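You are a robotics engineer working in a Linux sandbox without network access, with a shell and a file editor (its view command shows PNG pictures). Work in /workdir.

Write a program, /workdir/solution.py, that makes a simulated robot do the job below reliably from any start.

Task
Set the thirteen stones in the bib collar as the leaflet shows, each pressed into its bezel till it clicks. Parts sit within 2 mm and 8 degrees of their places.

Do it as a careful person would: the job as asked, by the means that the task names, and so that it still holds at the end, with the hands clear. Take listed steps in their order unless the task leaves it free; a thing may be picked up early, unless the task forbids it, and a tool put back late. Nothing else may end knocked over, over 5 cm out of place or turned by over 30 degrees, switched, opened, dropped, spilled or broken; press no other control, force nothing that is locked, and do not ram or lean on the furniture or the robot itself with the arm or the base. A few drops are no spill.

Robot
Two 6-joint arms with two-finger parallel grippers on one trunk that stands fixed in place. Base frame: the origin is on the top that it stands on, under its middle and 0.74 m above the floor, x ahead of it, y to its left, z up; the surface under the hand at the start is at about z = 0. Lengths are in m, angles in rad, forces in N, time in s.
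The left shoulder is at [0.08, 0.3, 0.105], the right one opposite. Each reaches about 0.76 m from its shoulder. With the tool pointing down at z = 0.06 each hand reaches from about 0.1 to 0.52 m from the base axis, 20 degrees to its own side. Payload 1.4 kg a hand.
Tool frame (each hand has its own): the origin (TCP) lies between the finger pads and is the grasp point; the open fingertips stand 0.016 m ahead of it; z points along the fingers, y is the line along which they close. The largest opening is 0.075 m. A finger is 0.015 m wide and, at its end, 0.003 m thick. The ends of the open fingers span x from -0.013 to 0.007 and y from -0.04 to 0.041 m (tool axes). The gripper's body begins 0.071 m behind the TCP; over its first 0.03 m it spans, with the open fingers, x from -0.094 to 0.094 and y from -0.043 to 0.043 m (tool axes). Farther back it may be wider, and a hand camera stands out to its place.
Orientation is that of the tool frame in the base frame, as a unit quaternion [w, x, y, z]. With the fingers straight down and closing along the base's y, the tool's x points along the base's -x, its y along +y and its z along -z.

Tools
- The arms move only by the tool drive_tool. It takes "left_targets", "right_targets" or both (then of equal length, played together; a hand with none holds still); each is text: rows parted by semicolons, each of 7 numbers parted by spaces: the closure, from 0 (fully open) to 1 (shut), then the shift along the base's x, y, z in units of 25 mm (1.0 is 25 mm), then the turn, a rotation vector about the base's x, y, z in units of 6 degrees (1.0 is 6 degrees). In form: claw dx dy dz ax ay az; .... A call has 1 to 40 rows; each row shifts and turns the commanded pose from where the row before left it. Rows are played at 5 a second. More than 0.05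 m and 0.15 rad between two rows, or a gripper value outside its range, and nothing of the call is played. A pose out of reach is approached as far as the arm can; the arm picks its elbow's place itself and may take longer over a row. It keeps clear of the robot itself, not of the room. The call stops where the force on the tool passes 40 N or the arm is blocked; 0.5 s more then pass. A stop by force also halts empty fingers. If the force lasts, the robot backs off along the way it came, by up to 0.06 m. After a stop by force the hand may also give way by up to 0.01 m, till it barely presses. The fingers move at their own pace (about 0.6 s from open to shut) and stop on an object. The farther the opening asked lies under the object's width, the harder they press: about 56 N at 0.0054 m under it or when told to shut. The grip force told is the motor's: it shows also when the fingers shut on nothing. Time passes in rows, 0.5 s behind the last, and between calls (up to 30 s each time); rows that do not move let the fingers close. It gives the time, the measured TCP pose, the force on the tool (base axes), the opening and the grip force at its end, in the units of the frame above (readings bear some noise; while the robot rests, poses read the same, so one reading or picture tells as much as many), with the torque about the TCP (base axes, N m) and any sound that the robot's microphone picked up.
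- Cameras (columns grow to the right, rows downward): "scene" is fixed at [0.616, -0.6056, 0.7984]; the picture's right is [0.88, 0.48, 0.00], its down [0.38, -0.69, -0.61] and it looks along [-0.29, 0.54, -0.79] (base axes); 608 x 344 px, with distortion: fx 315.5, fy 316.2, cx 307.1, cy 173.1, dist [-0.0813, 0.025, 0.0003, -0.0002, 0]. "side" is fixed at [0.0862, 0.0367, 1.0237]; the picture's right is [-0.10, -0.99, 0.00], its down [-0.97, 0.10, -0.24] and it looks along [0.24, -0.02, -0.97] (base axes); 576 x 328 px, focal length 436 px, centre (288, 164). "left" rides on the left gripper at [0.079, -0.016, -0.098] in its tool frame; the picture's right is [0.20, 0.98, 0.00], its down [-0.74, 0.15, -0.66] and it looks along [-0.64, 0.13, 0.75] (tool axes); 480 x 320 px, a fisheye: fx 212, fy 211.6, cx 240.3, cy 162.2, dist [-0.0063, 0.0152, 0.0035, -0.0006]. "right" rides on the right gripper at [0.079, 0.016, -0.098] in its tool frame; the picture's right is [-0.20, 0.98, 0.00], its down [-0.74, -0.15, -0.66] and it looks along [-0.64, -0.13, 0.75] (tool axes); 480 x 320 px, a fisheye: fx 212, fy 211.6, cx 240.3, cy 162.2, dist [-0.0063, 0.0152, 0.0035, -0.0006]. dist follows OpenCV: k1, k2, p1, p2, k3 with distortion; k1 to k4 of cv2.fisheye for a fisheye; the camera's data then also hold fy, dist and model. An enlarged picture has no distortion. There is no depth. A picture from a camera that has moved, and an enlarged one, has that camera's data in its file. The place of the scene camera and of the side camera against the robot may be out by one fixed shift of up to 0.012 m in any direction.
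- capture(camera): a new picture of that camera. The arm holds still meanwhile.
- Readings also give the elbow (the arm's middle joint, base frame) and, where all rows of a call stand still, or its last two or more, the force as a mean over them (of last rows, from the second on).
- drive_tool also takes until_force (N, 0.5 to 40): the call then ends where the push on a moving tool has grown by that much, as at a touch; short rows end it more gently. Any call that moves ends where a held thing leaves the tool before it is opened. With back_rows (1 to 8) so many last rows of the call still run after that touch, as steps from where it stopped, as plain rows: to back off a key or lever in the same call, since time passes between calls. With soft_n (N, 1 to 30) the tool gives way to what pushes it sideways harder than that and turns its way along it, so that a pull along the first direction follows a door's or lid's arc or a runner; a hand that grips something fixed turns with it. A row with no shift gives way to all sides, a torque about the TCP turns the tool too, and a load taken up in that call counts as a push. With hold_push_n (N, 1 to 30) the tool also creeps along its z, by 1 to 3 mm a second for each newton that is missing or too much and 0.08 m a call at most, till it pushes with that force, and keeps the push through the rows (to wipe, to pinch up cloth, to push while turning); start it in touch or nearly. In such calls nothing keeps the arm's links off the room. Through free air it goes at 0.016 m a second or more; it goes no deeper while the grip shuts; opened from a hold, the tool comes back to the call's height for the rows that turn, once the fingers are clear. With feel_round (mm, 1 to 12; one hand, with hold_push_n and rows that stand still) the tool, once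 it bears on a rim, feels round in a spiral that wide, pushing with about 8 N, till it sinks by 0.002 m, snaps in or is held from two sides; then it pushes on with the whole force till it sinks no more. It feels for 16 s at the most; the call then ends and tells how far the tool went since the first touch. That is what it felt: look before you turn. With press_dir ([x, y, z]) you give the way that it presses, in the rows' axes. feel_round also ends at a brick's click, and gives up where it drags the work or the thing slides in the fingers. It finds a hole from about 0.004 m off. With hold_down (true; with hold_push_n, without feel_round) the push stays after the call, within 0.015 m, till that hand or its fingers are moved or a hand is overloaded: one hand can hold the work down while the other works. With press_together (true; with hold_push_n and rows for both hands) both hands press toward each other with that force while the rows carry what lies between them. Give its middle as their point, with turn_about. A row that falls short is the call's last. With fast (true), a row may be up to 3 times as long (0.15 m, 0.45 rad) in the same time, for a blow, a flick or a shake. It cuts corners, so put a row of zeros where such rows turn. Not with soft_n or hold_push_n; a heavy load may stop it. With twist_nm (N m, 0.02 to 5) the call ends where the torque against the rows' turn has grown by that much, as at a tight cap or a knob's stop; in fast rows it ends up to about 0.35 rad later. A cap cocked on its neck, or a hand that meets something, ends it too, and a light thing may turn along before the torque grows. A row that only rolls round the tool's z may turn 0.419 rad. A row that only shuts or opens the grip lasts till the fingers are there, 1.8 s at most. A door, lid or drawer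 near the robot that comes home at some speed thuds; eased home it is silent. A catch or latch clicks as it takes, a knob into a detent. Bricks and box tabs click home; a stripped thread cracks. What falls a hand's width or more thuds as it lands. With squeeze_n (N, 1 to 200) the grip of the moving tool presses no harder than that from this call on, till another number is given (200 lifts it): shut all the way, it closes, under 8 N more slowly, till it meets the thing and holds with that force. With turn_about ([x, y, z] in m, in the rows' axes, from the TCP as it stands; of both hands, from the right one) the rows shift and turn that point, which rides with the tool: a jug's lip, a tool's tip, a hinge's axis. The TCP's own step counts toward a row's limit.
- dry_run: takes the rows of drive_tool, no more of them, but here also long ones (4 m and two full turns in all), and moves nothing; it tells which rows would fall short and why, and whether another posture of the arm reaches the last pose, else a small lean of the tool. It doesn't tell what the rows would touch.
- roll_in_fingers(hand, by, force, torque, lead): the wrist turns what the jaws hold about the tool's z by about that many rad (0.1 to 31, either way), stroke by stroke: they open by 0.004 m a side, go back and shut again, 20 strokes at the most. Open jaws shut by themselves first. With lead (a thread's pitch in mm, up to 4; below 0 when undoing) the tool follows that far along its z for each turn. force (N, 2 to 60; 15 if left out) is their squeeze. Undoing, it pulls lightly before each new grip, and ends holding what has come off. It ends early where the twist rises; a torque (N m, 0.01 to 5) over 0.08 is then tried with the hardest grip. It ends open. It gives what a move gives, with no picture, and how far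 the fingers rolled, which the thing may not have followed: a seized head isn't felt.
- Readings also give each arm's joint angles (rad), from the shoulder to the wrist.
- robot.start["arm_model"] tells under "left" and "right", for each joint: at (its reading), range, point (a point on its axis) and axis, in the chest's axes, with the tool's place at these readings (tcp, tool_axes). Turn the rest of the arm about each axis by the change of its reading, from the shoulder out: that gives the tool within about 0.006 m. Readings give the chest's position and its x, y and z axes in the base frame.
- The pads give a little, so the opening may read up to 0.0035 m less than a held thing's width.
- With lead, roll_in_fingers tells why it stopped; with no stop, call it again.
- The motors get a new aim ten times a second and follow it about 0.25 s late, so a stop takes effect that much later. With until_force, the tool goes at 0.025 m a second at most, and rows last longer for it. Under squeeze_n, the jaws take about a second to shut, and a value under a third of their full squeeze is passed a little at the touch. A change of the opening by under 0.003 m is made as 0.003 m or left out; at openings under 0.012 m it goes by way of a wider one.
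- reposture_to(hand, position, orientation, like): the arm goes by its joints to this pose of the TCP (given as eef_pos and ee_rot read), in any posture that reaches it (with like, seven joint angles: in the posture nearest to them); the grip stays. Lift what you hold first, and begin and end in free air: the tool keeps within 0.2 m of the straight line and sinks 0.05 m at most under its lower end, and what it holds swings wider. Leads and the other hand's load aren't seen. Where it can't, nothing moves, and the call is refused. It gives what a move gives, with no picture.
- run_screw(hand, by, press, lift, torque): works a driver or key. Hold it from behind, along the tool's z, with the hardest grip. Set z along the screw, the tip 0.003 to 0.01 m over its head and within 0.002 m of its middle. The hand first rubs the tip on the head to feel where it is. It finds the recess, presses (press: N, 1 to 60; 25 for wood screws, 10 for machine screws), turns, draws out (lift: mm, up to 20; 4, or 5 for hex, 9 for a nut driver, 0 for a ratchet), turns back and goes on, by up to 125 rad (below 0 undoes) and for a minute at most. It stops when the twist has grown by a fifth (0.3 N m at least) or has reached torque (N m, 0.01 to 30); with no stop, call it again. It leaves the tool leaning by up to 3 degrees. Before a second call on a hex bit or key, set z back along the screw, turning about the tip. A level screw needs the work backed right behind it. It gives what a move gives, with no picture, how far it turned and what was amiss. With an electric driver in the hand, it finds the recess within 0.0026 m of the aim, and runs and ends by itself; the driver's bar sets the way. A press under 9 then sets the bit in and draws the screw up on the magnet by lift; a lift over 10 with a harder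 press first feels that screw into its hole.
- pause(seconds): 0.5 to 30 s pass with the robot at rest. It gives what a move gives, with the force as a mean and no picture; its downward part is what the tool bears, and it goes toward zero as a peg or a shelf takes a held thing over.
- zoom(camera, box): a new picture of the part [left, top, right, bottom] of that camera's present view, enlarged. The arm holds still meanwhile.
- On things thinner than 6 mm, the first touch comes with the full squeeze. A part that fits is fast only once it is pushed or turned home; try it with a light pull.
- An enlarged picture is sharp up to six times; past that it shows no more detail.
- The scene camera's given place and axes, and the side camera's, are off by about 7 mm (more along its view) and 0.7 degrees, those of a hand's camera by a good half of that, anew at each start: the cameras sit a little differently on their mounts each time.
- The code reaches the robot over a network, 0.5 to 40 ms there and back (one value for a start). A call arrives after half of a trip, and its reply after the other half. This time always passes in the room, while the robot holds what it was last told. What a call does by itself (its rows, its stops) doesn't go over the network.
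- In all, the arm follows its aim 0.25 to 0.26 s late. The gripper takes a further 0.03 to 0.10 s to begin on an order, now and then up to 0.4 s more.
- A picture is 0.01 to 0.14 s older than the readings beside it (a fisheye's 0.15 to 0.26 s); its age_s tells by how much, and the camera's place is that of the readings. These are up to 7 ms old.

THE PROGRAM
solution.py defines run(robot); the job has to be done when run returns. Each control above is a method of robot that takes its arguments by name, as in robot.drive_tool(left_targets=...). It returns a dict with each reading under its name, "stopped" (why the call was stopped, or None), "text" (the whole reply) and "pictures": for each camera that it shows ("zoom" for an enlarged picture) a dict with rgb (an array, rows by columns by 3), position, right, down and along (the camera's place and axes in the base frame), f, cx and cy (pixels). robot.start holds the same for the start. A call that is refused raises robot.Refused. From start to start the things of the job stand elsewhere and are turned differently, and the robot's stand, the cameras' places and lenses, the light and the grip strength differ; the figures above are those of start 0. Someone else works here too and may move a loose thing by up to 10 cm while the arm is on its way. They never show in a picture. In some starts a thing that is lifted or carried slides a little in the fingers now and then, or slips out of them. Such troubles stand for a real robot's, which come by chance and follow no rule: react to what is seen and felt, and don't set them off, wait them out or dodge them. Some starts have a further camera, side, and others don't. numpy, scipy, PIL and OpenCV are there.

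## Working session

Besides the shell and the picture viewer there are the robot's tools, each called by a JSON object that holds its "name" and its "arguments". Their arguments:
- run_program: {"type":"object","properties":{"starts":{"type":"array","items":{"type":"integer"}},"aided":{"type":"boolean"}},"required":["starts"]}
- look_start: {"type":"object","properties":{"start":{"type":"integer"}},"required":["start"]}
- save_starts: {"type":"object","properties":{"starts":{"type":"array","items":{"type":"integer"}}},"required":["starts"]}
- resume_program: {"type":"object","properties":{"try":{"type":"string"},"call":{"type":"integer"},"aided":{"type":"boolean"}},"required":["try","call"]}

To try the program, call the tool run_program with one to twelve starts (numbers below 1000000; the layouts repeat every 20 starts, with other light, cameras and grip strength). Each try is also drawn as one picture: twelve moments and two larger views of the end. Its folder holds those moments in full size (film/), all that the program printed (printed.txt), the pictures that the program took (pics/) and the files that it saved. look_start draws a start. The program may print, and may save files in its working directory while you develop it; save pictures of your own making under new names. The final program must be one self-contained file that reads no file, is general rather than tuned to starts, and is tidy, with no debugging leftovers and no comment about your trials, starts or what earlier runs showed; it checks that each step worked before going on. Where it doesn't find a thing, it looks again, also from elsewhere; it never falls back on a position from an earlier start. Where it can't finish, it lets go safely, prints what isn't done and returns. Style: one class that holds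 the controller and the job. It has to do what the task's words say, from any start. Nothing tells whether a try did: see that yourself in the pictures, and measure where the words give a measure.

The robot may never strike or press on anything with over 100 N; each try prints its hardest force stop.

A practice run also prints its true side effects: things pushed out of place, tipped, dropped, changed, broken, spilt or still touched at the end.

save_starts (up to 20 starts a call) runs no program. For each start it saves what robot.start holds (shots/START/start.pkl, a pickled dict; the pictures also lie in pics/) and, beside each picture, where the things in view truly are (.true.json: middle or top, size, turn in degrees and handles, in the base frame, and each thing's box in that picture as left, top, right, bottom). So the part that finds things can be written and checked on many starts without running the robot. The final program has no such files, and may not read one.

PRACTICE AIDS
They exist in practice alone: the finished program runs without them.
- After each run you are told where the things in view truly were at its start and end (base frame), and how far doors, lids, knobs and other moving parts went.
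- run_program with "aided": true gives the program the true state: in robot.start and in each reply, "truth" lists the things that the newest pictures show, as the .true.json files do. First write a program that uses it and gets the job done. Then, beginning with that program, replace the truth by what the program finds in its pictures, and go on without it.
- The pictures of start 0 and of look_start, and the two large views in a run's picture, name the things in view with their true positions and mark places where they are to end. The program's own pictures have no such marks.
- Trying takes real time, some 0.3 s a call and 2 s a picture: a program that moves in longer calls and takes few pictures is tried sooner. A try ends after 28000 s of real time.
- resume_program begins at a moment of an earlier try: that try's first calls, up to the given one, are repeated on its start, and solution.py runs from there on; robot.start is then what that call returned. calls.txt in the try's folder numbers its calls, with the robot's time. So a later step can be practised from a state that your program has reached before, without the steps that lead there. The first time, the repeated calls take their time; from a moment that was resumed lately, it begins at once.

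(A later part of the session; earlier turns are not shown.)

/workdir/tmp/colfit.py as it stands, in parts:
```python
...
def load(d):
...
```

View /workdir/tmp/m.png

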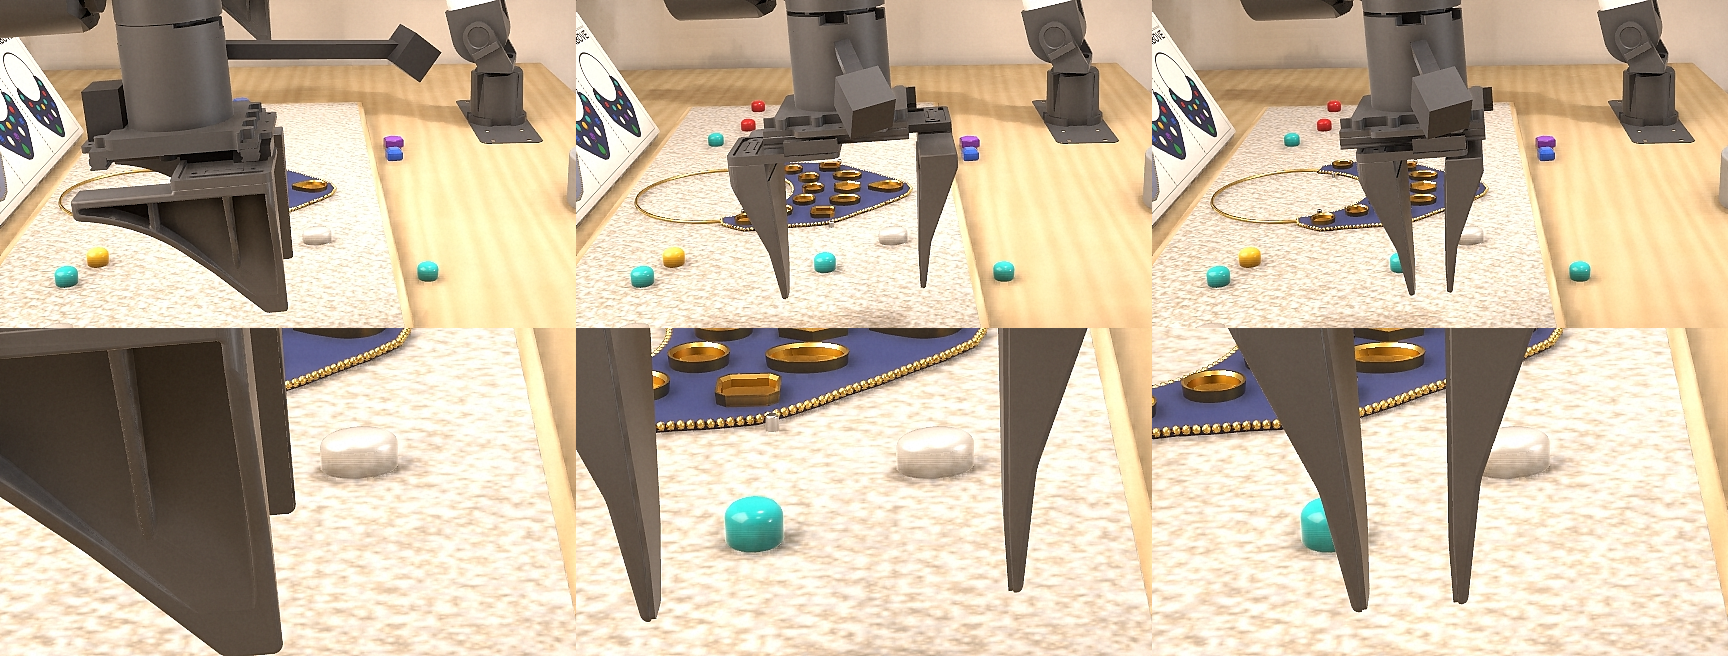

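```bash
cd /workdir; mkdir -p src; cat > src/10_head.py <<'E'
"""Set the thirteen stones in the bib collar, in the order of the leaflet."""
from types import SimpleNamespace as Record

import cv2
import numpy as np
from scipy.optimize import least_squares
from scipy.spatial.transform import Rotation

MM = 0.001
DEG = np.pi / 180
UP = np.array([0.0, 0.0, 1.0])
DOWN = np.diag([-1.0, 1.0, -1.0])


# ---------------------------------------------------------------- geometry

def turn(vector):
    return cv2.Rodrigues(np.asarray(vector, float))[0]


def turn_z(angle):
    return turn([0.0, 0.0, angle])


def turn_vector(matrix):
    return Rotation.from_matrix(matrix).as_rotvec()


def unit(v):
    return v / (np.linalg.norm(v, axis=-1, keepdims=True) + 1e-12)


def circle(angles):
    return np.c_[np.cos(angles), np.sin(angles)]


def lifted(points, z):
    return np.c_[points, np.broadcast_to(z, len(points))]


def along_outline(corners, spacing):
    """Evenly spread points and outward normals of an anticlockwise polygon."""
    edges = np.roll(corners, -1, 0) - corners
    ends = np.cumsum(np.linalg.norm(edges, axis=1))
    count = spacing if isinstance(spacing, int) else int(ends[-1] / spacing)
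    at = (np.arange(count) + 0.5) * ends[-1] / count
    i = np.searchsorted(ends, at)
    ways = unit(edges[i])
    return corners[i] + edges[i] - ways * (ends[i] - at)[:, None], np.c_[ways[:, 1], -ways[:, 0]]


def grown(corners, by):
    """An anticlockwise polygon with every side moved outward."""
    ways = unit(np.roll(corners, -1, 0) - corners)
    after = np.c_[ways[:, 1], -ways[:, 0]]
    before = np.roll(after, 1, 0)
    return corners + by * (before + after) / (1 + (before * after).sum(1))[:, None]

E
cat > src/20_parts.py <<'E'

# ---------------------------------------------------------------- the parts
# Collar frame: origin on the table under the middle of the neck ring, x from the bib to the ring.

MAT_Z = 12 * MM
BEZEL_Z = 19 * MM
BEZEL_WALL = 2.1 * MM

OUTLINES = {
    "round": 8 * MM * circle(np.arange(32) * np.pi / 16),
    "oval": MM * circle(np.arange(32) * np.pi / 16) * [11.5, 8.0],
    "square": MM * np.array([(8, -5.7), (8, 5.7), (5.7, 8), (-5.7, 8),
                             (-8, 5.7), (-8, -5.7), (-5.7, -8), (5.7, -8)]),
    "hexagon": 11.2 * MM * circle((30 + 60 * np.arange(6)) * DEG),
    "drop": MM * np.vstack([[(17.6, -1.2), (17.6, 1.2)], 10.5 * circle(np.linspace(57, 303, 23) * DEG)]),
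}


def bezel(shape, colour, radius, angle):
    at = radius * MM * np.array([-np.cos(angle * DEG), np.sin(angle * DEG)])
    return Record(shape=shape, colour=colour, at=at, rim=grown(OUTLINES[shape], BEZEL_WALL) + at)


LEAFLET_STEPS = [
    [bezel("round", "teal", 82, a) for a in (-66, -22, 22, 66)],
    [bezel("round", "yellow", 82, 0)] + [bezel("round", "red", 82, a) for a in (-44, 44)],
    [bezel("square", "blue", 113, a) for a in (-34, 34)],
    [bezel("oval", "white", 116, a) for a in (-17, 17)],
    [bezel("drop", "green", 149.4, 0), bezel("hexagon", "purple", 112, 0)],
]
BEZELS = [b for step in LEAFLET_STEPS for b in step]
BIB_SIDE = MM * np.array([(-14, 70), (-31, 89), (-57, 87.5), (-100, 83), (-163, 12), (-169, 0)])
BIB = np.vstack([BIB_SIDE, BIB_SIDE[-2::-1] * [1, -1], 65.5 * MM * circle(np.linspace(258, 102, 15) * DEG)])

E
cat > src/30_pics.py <<'E'

# ---------------------------------------------------------------- pictures

def as_view(picture):
    axes = np.array([picture["right"], picture["down"], picture["along"]]).T
    return Record(rgb=np.asarray(picture["rgb"], np.float32), pos=np.array(picture["position"], float),
                  rot=Rotation.from_matrix(axes).as_matrix(), model=picture.get("model"),
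                  focal=np.array([picture["f"], picture.get("fy", picture["f"])], float),
                  centre=np.array([picture["cx"], picture["cy"]], float),
                  dist=np.array(picture.get("dist", np.zeros(4)), float))


def moved(view, pos, rot):
    return Record(**{**vars(view), "pos": pos, "rot": rot})


def project(view, points):
    local = (points - view.pos) @ view.rot
    k = view.dist
    if view.model == "fisheye":
        off = np.hypot(local[..., :1], local[..., 1:2]) + 1e-12
        t = np.arctan2(off, local[..., 2:])
        flat = local[..., :2] / off * t * (1 + k[0] * t**2 + k[1] * t**4 + k[2] * t**6 + k[3] * t**8)
    else:
        flat = local[..., :2] / np.maximum(local[..., 2:], 1e-4)
        if view.model:
            r2 = np.minimum((flat**2).sum(-1, keepdims=True), 4.0)
            flat = flat * (1 + k[0] * r2 + k[1] * r2**2)
    return flat * view.focal + view.centre


def sample(image, pixels):
    """Image values at pixel places; NaN outside the picture."""
    at = np.clip(pixels, -1e4, 1e4).astype(np.float32)
    return cv2.remap(image, at[..., 0], at[..., 1], cv2.INTER_LINEAR, borderValue=(np.nan,) * 4)


def blurred(image, sigma):
    return cv2.GaussianBlur(image, (0, 0), sigma)


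def blueness(rgb):
    return np.log((rgb[..., 2] + 8) / (rgb[..., 0] + 8))


def peak_offsets(scores, places):
    """Place and height of the highest peak in each row of scores."""
    k = np.clip(scores.argmax(1), 1, len(places) - 2)
    rows = np.arange(len(scores))
    a, b, c = scores[rows, k - 1], scores[rows, k], scores[rows, k + 1]
    shift = np.clip(0.5 * (a - c) / np.minimum(a - 2 * b + c, -1e-6), -1, 1)
    return places[k] + shift * (places[1] - places[0]), b


def plane_grid(x_range, y_range, cell, z):
    xs, ys = np.arange(*x_range, cell), np.arange(*y_range, cell)
    return np.stack([*np.meshgrid(xs, ys, indexing="ij"), np.full((len(xs), len(ys)), z)], -1)


def painted(grid, polygons):
    """A mask over a plane grid, from (polygon, value) pairs."""
    cell = grid[1, 0, 0] - grid[0, 0, 0]
    mask = np.zeros(grid.shape[:2], np.uint8)
    for polygon, value in polygons:
        corners = np.round((polygon - grid[0, 0, :2])[:, ::-1] / cell * 16).astype(np.int32)
        cv2.fillPoly(mask, [corners], 255 * value, cv2.LINE_AA, 4)
    return mask.astype(np.float32) / 255


def plane_blueness(view, grid):
    plane = sample(blueness(blurred(view.rgb, 0.7)), project(view, grid))
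    seen = np.isfinite(plane)
    if seen.sum() < 100:
        return np.zeros_like(plane)
    return np.clip(np.where(seen, plane - np.median(plane[seen]), 0), -0.5, 0.9).astype(np.float32)

E
cat > src/40_collar.py <<'E'

# ---------------------------------------------------------------- seeing the collar

def collar_pattern(grid, yaw=0.0):
    rot = turn_z(yaw)[:2, :2]
    return painted(grid, [(BIB @ rot.T, 1)] + [(b.rim @ rot.T, 0) for b in BEZELS])


def search_collar(view):
    """(match, origin, yaw) of the best likeness of the collar lying anywhere before the robot."""
    cell = 3 * MM
    grid = plane_grid((-0.05, 0.85), (-0.6, 0.6), cell, BEZEL_Z)
    plane = plane_blueness(view, grid)
    patch = plane_grid((-0.12, 0.12), (-0.12, 0.12), cell, 0)
    best = (-1.0, None, None)
    for yaw in np.arange(-180, 180, 5) * DEG:
        middle = turn_z(yaw) @ [-0.09, 0, 0]
        scores = cv2.matchTemplate(plane, blurred(collar_pattern(patch + middle, yaw), 0.7), cv2.TM_CCOEFF_NORMED)
        scores[cv2.blur(plane**2, patch.shape[:2], anchor=(0, 0))[:len(scores), :scores.shape[1]] < 0.005] = 0
        i, j = np.unravel_index(scores.argmax(), scores.shape)
        if scores[i, j] > best[0]:
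            best = (scores[i, j], (grid[i, j] - patch[0, 0] - middle) * [1, 1, 0], yaw)
    return best


def shifted_view(view, x):
    return moved(view, view.pos + x[:3], turn(x[3:]) @ view.rot)


def rough_collar_fit(view, filled):
    """Correct a camera pose (collar frame) that is out by up to some centimetres."""
    cell, pad, near = 1 * MM, 45, 9
    grid = plane_grid((-0.235, 0.055), (-0.155, 0.155), cell, BEZEL_Z)
    plane = plane_blueness(view, grid)
    pattern = blurred(collar_pattern(grid), 1.0)
    scores = cv2.matchTemplate(plane, pattern[pad:-pad, pad:-pad], cv2.TM_CCOEFF_NORMED)
    shift = np.array(np.unravel_index(scores.argmax(), scores.shape)) - pad
    places, pixels = [], []
    for b in BEZELS:
        if b in filled:
            continue
        i, j = np.round((b.at - grid[0, 0, :2]) / cell).astype(int)
        u, v = i + shift[0], j + shift[1]
        window = plane[u - 18 - near:u + 19 + near, v - 18 - near:v + 19 + near]
        scores = cv2.matchTemplate(window, pattern[i - 18:i + 19, j - 18:j + 19], cv2.TM_CCOEFF_NORMED)
        if scores.max() > 0.55:
            du, dv = np.array(np.unravel_index(scores.argmax(), scores.shape)) - near
            places.append(grid[i, j])
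            pixels.append(project(view, grid[u + du, v + dv]))
    if len(places) < 4:
        return moved(view, view.pos - np.r_[shift * cell, 0], view.rot)
    places, pixels = np.array(places), np.array(pixels)
    scale = view.focal[0] * MM / np.linalg.norm(places - view.pos, axis=1)[:, None]

    def misfit(x):
        return np.r_[((project(shifted_view(view, x), places) - pixels) / scale).ravel(), x[:3] / 0.02, x[3:] / 0.07]
    return shifted_view(view, least_squares(misfit, np.zeros(6), loss="soft_l1", x_scale=0.02).x)


def fine_collar_fit(view, filled, reaches=(3.0, 1.5, 0.8, 0.6), slack=(0.02, 0.07)):
    """Fit a camera pose (collar frame) to the bezels' rims; gives it and the share of rim points found."""
    points, normals = map(np.vstack, zip(*(along_outline(b.rim, 36) for b in BEZELS)))
    covered = np.repeat([b in filled for b in BEZELS], 36)
    usable = ~covered | ((unit(view.pos[:2] - points) * normals).sum(1) > 0.1)
    points, normals = lifted(points[usable], BEZEL_Z), lifted(normals[usable], 0)
    tangents = np.cross(UP, normals)
    cloth = sample(view.rgb, project(view, points + 3 * MM * normals)[None])[0]
    cloth = cloth[np.isfinite(cloth).all(1)]
    if len(cloth) < 40:
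        return view, 0.0
    ratio = np.percentile(cloth[:, 0] / (cloth[:, 2] + 1), 30)
    gold = blurred(view.rgb[..., 0] - ratio * view.rgb[..., 2], 0.7)
    x = np.zeros(6)
    for reach in reaches:
        now = shifted_view(view, x)
        pixels = project(now, points)
        ways = unit(project(now, points + 0.1 * MM * tangents) - pixels)
        outward = np.c_[-ways[:, 1], ways[:, 0]]
        outward *= np.sign(((project(now, points + 0.1 * MM * normals) - pixels) * outward).sum(1))[:, None]
        per_mm = view.focal[0] * MM / np.linalg.norm(points - now.pos, axis=1)
        span = max(2, int(reach * np.median(per_mm)))
        places = np.arange(-span - 3, span + 3.1, 0.5)
        profile = sample(gold, pixels[:, None] + outward[:, None] * places[:, None])
        inside = np.isfinite(profile).all(1)
        profile = np.nan_to_num(profile)
        drop = profile[:, 4:-8] - profile[:, 8:-4]
        offsets, height = peak_offsets(drop - 0.7 * np.abs(profile[:, 12:]) * (reach > 1), places[6:-6])
        good = inside & (height > 8)
        if good.sum() < 40:
            return view, 0.0
        targets = pixels + outward * offsets[:, None]

        def misfit(y):
            gap = ((project(shifted_view(view, y), points[good]) - targets[good]) * outward[good]).sum(1)
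            return np.r_[gap / per_mm[good] / (0.15 * reach), y[:3] / slack[0], y[3:] / slack[1]]
        result = least_squares(misfit, x, loss="cauchy", x_scale=0.02, max_nfev=12)
        x = result.x
    return shifted_view(view, x), (np.abs(result.fun[:-6]) < 2.5).sum() / max(inside.sum(), 120)

E
cat > dev/lib.py <<'E'
import glob as _g, pickle, sys, time, json
for _f in sorted(_g.glob('/workdir/src/[1-8]*.py')): exec(compile(open(_f).read(),_f,'exec'))
np.set_printoptions(precision=4,suppress=True,linewidth=200)
def true_collar(T):
    t=[t for t in T if t['name']=='bib collar'][0]; A=turn_z((t['yaw']+90)*DEG); return np.array(t['centre'])*[1,1,0]+A@[.051,0,0],A
E
cat > tmp/arm1.py <<'E'
exec(open('/workdir/dev/lib.py').read())
D=[]
for d in sys.argv[1:]:
    s=int(d.split('start')[1]); out=[]
    for e in pickle.load(open(d+'/log.pkl','rb')):
        if e['tag']!='collar': continue
        v=as_view(e['pic']); o,A=true_collar(e['truth']); t=time.time()
        m,o2,y2=search_collar(v); t1=time.time()
        w=moved(v,A.T@(v.pos-o),A.T@v.rot); w=rough_collar_fit(w,[]); w,q=fine_collar_fit(w,[])
        out.append('%.2f(%.2f%s)'%(q,m,'' if np.linalg.norm(o2-o)<.05 else '!'))
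        if q>.5: D.append(dict(s=s,h=e['h'],read=e['read'],pos=v.pos,R=v.rot,tpos=A@w.pos+o,tR=A@w.rot,o=o))
    print(s,' '.join(out),t1-t,time.time()-t1)
pickle.dump(D,open('tmp/armdata.pkl','wb')); print(len(D))
E
python3 tmp/arm1.py runs/008_*; sed -i 's/if s==1 and h==.right.:/if s==10 and h=="right":/; s/,(d\[.q.\]-np.array(d\[.read.\]\[h+._joint angles.\])\[K.idx\]).round(3)//' tmp/arm2.py; python3 tmp/arm2.py
```

```text
10 0.58(0.42) 0.36(0.68) 0.40(0.55) 0.38(0.55) 0.42(0.52) 0.34(0.49) 0.37(0.53) 0.60(0.47) 0.90(0.59) 0.55(0.65) 0.74(0.56) 0.83(0.50) 0.73(0.43) 0.79(0.56) 0.37(0.64) 0.66(0.52) 0.51(0.50!) 0.62(0.49) 0.12(0.34) 0.85(0.67) 0.63(0.61) 0.26(0.43!) 0.24(0.43!) 0.24(0.40) 0.25(0.39!) 0.81(0.58) 0.77(0.62) 0.72(0.55) 0.72(0.61) 0.61(0.61) 0.77(0.52) 0.84(0.55) 0.61(0.33!) 0.83(0.54) 0.81(0.54) 0.80(0.50) 0.58(0.53) 0.79(0.65) 0.1709580421447754 0.038956403732299805
17 0.64(0.53) 0.84(0.68) 0.60(0.59) 0.64(0.58) 0.59(0.58) 0.60(0.57) 0.85(0.67) 0.65(0.58) 0.72(0.41) 0.84(0.55) 0.79(0.66) 0.84(0.44!) 0.53(0.62) 0.63(0.68) 0.30(0.36!) 0.55(0.56) 0.32(0.46) 0.28(0.52) 0.85(0.60) 0.57(0.35) 0.18(0.41!) 0.15(0.47!) 0.17(0.47!) 0.18(0.44!) 0.16(0.38!) 0.55(0.31!) 0.54(0.40!) 0.75(0.49!) 0.12(0.27) 0.06(0.32!) 0.51(0.51) 0.72(0.40) 0.64(0.50) 0.83(0.42) 0.73(0.53) 0.57(0.34) 0.65(0.41) 0.76(0.43) 0.1587686538696289 0.036626577377319336
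5 0.78(0.68) 0.81(0.58) 0.79(0.64) 0.82(0.66) 0.79(0.63) 0.81(0.62) 0.90(0.67) 0.88(0.68) 0.64(0.68) 0.79(0.67) 0.86(0.46) 0.86(0.65) 0.92(0.67) 0.63(0.56) 0.73(0.60!) 0.61(0.68) 0.66(0.63) 0.86(0.62) 0.81(0.63) 0.52(0.61) 0.48(0.47) 0.74(0.47) 0.73(0.48) 0.73(0.49) 0.75(0.48) 0.68(0.49) 0.70(0.69) 0.06(0.31!) 0.69(0.50) 0.78(0.60) 0.61(0.41) 0.84(0.50) 0.66(0.64) 0.75(0.50) 0.85(0.66) 0.69(0.71) 0.14(0.40!) 0.07(0.37!) 0.15850043296813965 0.03698992729187012
6 0.49(0.52) 0.39(0.70) 0.91(0.54) 0.89(0.55) 0.91(0.55) 0.88(0.56) 0.53(0.63) 0.67(0.72) 0.77(0.65) 0.92(0.64) 0.45(0.71) 0.46(0.65) 0.65(0.61) 0.50(0.57) 0.31(0.53) 0.82(0.63) 0.88(0.67) 0.47(0.71) 0.69(0.37) 0.69(0.39) 0.63(0.45) 0.12(0.32!) 0.15(0.31!) 0.10(0.32!) 0.10(0.32!) 0.67(0.56) 0.73(0.38) 0.53(0.48) 0.54(0.53) 0.78(0.44!) 0.81(0.62) 0.72(0.45) 0.46(0.60) 0.50(0.51) 0.70(0.61) 0.14(0.33!) 0.64(0.61) 0.78(0.46!) 0.1543726921081543 0.03919029235839844
113
5 right 19 dq [ 0.3 -0.9  2.1 -3.3 -0.2  2.3] mount [-5.5  3.1  2.5] [ 0.1 -0.4 -0. ] rms [0.82 0.95 1.34 0.18 0.08 0.21]
5 left 15 dq [-0.8  2.4 -2.1  2.7  1.3 -6.2] mount [-0.5  2.6 -1. ] [-0.1  0.7  0.3] rms [1.83 2.57 2.   0.2  0.2  0.1 ]
6 right 12 dq [-1.5  0.9 -0.2  1.6 -1.2  0.2] mount [-0.4  2.5 -9.7] [-0.2  0.3 -0.1] rms [0.69 1.81 1.69 0.26 0.09 0.14]
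6 left 13 dq [-0.6  2.  -1.2  2.1  2.6 -0.6] mount [-3.7 -1.3  7.7] [-0.2 -0.   0.1] rms [1.33 2.6  2.23 0.26 0.24 0.2 ]
10 right 11 dq [ 1.4 -2.1  3.6 -6.1  0.1  2. ] mount [-4.8  0.   5.1] [0.4 0.1 0.1] rms [1.58 1.91 2.31 0.36 0.27 0.27]
    [ 2.2 -2.9 -1.   0.4  0.  -0.2] [1.09 0.   2.06 0.63 1.58 0.05] [-1.5, -2.9, -1.3]
    [ 2.   0.   3.2 -0.1  0.1  0.2] [0.99 0.33 1.57 1.09 1.7  0.78] [-2.9, -3.7, -2.3]
    [ 3.2 -1.3  2.7  0.3 -0.  -0. ] [ 0.7   0.58  1.24  1.25  1.35 -1.29] [-3.9, -3.1, -1.0]
    [-0.9  3.6  1.1 -0.7  0.5  0. ] [ 0.45  0.6   1.25  1.31  1.57 -0.04] [1.4, 0.5, 1.8]
    [ 1.  -0.8  3.5  0.3 -0.1  0.4] [ 0.8   0.52  1.41  1.17  1.5  -0.96] [3.7, 2.3, 0.5]
    [-0.8  1.9 -2.3 -0.   0.3 -0. ] [ 0.31  0.46  1.4   1.23  1.19 -1.43] [-2.2, -0.8, -0.7]
    [-0.2  2.9 -1.  -0.3  0.8  0.2] [ 0.46  0.84  0.83  1.37  1.21 -1.34] [1.4, 0.1, 1.8]
    [-1.3  1.2 -1.2 -0.3  0.2 -0.3] [ 0.44  0.45  1.47  1.02  1.4  -0.67] [4.7, 2.5, 0.6]
    [ 1.8 -0.8  1.7  0.3 -0.1  0.4] [ 0.7   0.44  1.46  1.23  1.5  -1.41] [-0.7, -1.0, -0.8]
    [-1.2 -1.4 -3.1  0.6  0.2 -0.5] [ 0.68  0.19  1.89  0.69  1.3  -0.6 ] [2.8, 2.2, 1.2]
    [ 2.4  1.2 -2.7 -0.1  0.3  0.3] [0.92 0.03 1.97 1.06 1.9  1.33] [-0.7, -3.4, -0.2]
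10 left 15 dq [-1.7  1.7 -1.2  3.8  0.6 -1. ] mount [ 1.7 -0.9 -6.5] [0.4 0.1 0.1] rms [2.35 2.59 2.   0.38 0.37 0.16]
17 right 16 dq [-1.1  1.3 -2.1  4.2  0.5 -0.2] mount [ 8.1 -2.8 -0.9] [-0.7  0.6  0.1] rms [1.73 2.28 1.82 0.43 0.2  0.09]
17 left 12 dq [-1.5  3.1 -2.8  4.2  2.3 -1.4] mount [-1.7 -5.5 -2.6] [ 0.1 -0.1  0.3] rms [1.79 2.79 1.88 0.17 0.24 0.15]
```

```bash
cd /workdir; cat > tmp/prof.py <<'E'
exec(open('/workdir/dev/lib.py').read())
L=[e for e in pickle.load(open('runs/008_start6/log.pkl','rb')) if e['tag']=='body']
ims=[]
for e,ax,off in((L[0],0,[0,.0385,0]),(L[0],0,[0,-.016,0]),(L[4],1,[.005,0,0])):
    v=as_view(e['pic']); p=np.array(e['read']['left_eef_pos']); q=e['read']['left_ee_rot']; R=Rotation.from_quat(q[1:]+q[:1]).as_matrix()
    a,z=np.meshgrid(np.arange(-.13,.13,.0005),np.arange(-.15,.03,.0005)); X=np.zeros(a.shape+(3,)); X[...,ax]=a; X[...,2]=z; X+=off
    im=np.nan_to_num(sample(v.rgb,project(v,X@R.T+p))).astype(np.uint8)
    for k in range(0,520,40): im[:,k+20 if k<500 else 0]=(0,160,255)
    for k in range(20,360,40): im[k]=(0,160,255)
    im[300]=255,0,0; im[:,260]=255,0,0
    ims.append(im)
cv2.imwrite('tmp/m.png',np.hstack(ims)[...,::-1])
E
python3 tmp/prof.py
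```

```text
(no output)
```

View /workdir/tmp/m.png

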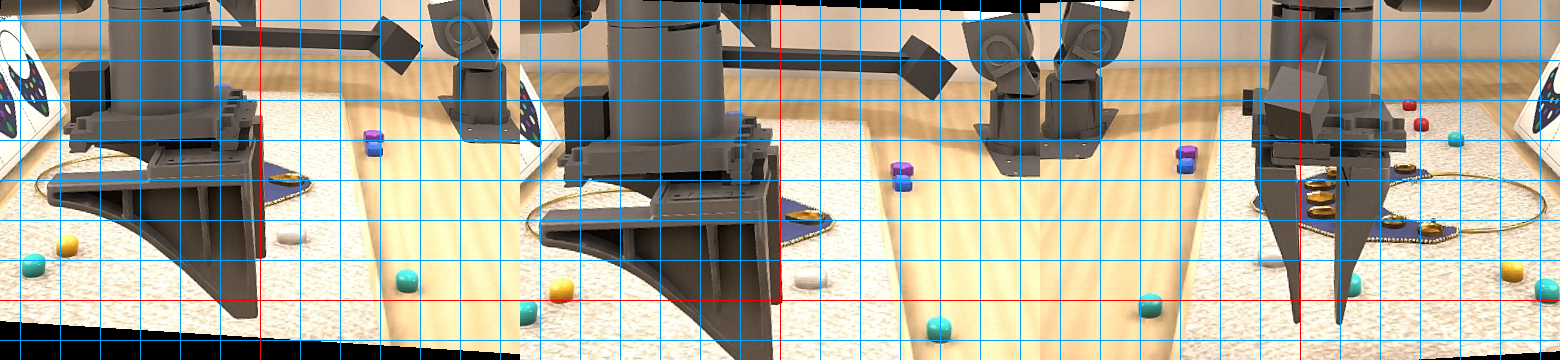

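```bash
cd /workdir
cat > tmp/v1.py <<'E'
exec(open('/workdir/dev/lib.py').read())
ims=[]
for s,i in((10,1),(10,3),(10,21),(17,21),(6,1),(6,14),(5,27),(17,16)):
    e=[e for e in pickle.load(open(f'runs/008_start{s}/log.pkl','rb')) if e['tag']=='collar'][i]
    v=as_view(e['pic']); o,A=true_collar(e['truth'])
    w0=moved(v,A.T@(v.pos-o),A.T@v.rot); w1=rough_collar_fit(w0,[]); w,q=fine_collar_fit(w1,[])
    im=v.rgb.astype(np.uint8).copy()
    for ww,c in((w1,(0,255,0)),(w,(255,0,0))):
        for b in BEZELS: cv2.polylines(im,[(project(ww,lifted(b.rim,BEZEL_Z))*16).astype(np.int32)],True,c,1,cv2.LINE_AA,4)
    ims.append(cv2.resize(im,(400,400),interpolation=cv2.INTER_AREA))
cv2.imwrite('tmp/m.png',np.vstack([np.hstack(ims[:4]),np.hstack(ims[4:])])[...,::-1])
E
python3 tmp/v1.py
```

```text
(no output)
```

View /workdir/tmp/m.png

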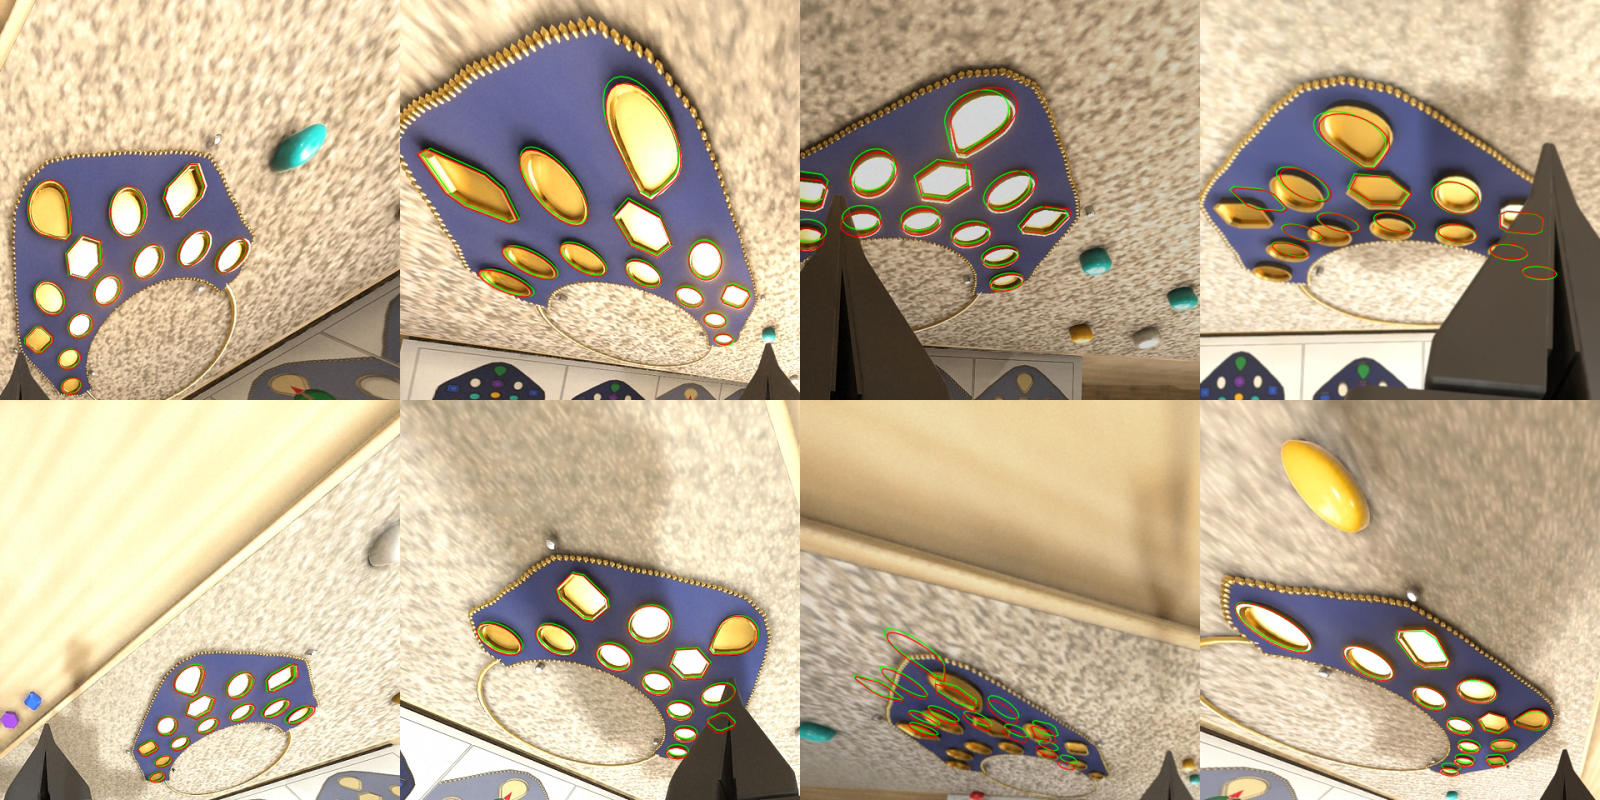

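```bash
cd /workdir && ls && ls runs dev src tmp && wc -l src/*.py dev/*.py
```

```text
dev
pics
runs
shots
solution.py
src
start0
tmp
dev:
base.py
e1.py
e2.py
e3.py
e4.py
lib.py

runs:
002_start1
003_start1
004_start0
005_start11
005_start2
005_start6
006_start6
007_start1
007_start10
007_start14
007_start17
007_start2
007_start3
008_start10
008_start17
008_start5
008_start6

src:
10_head.py
20_parts.py
30_pics.py
40_collar.py

tmp:
arm1.py
arm2.py
armdata.pkl
col0.py
colfit.py
crops.py
m.png
m2.png
mont.py
prof.py
reach.py
sheet.py
sheet_scene0.png
sheet_scene1.png
sheet_side0.png
sheet_side1.png
truth.py
v1.py
   58 src/10_head.py
   34 src/20_parts.py
   76 src/30_pics.py
   99 src/40_collar.py
   96 dev/base.py
   25 dev/e1.py
   23 dev/e2.py
   29 dev/e3.py
   37 dev/e4.py
    5 dev/lib.py
  482 total
```

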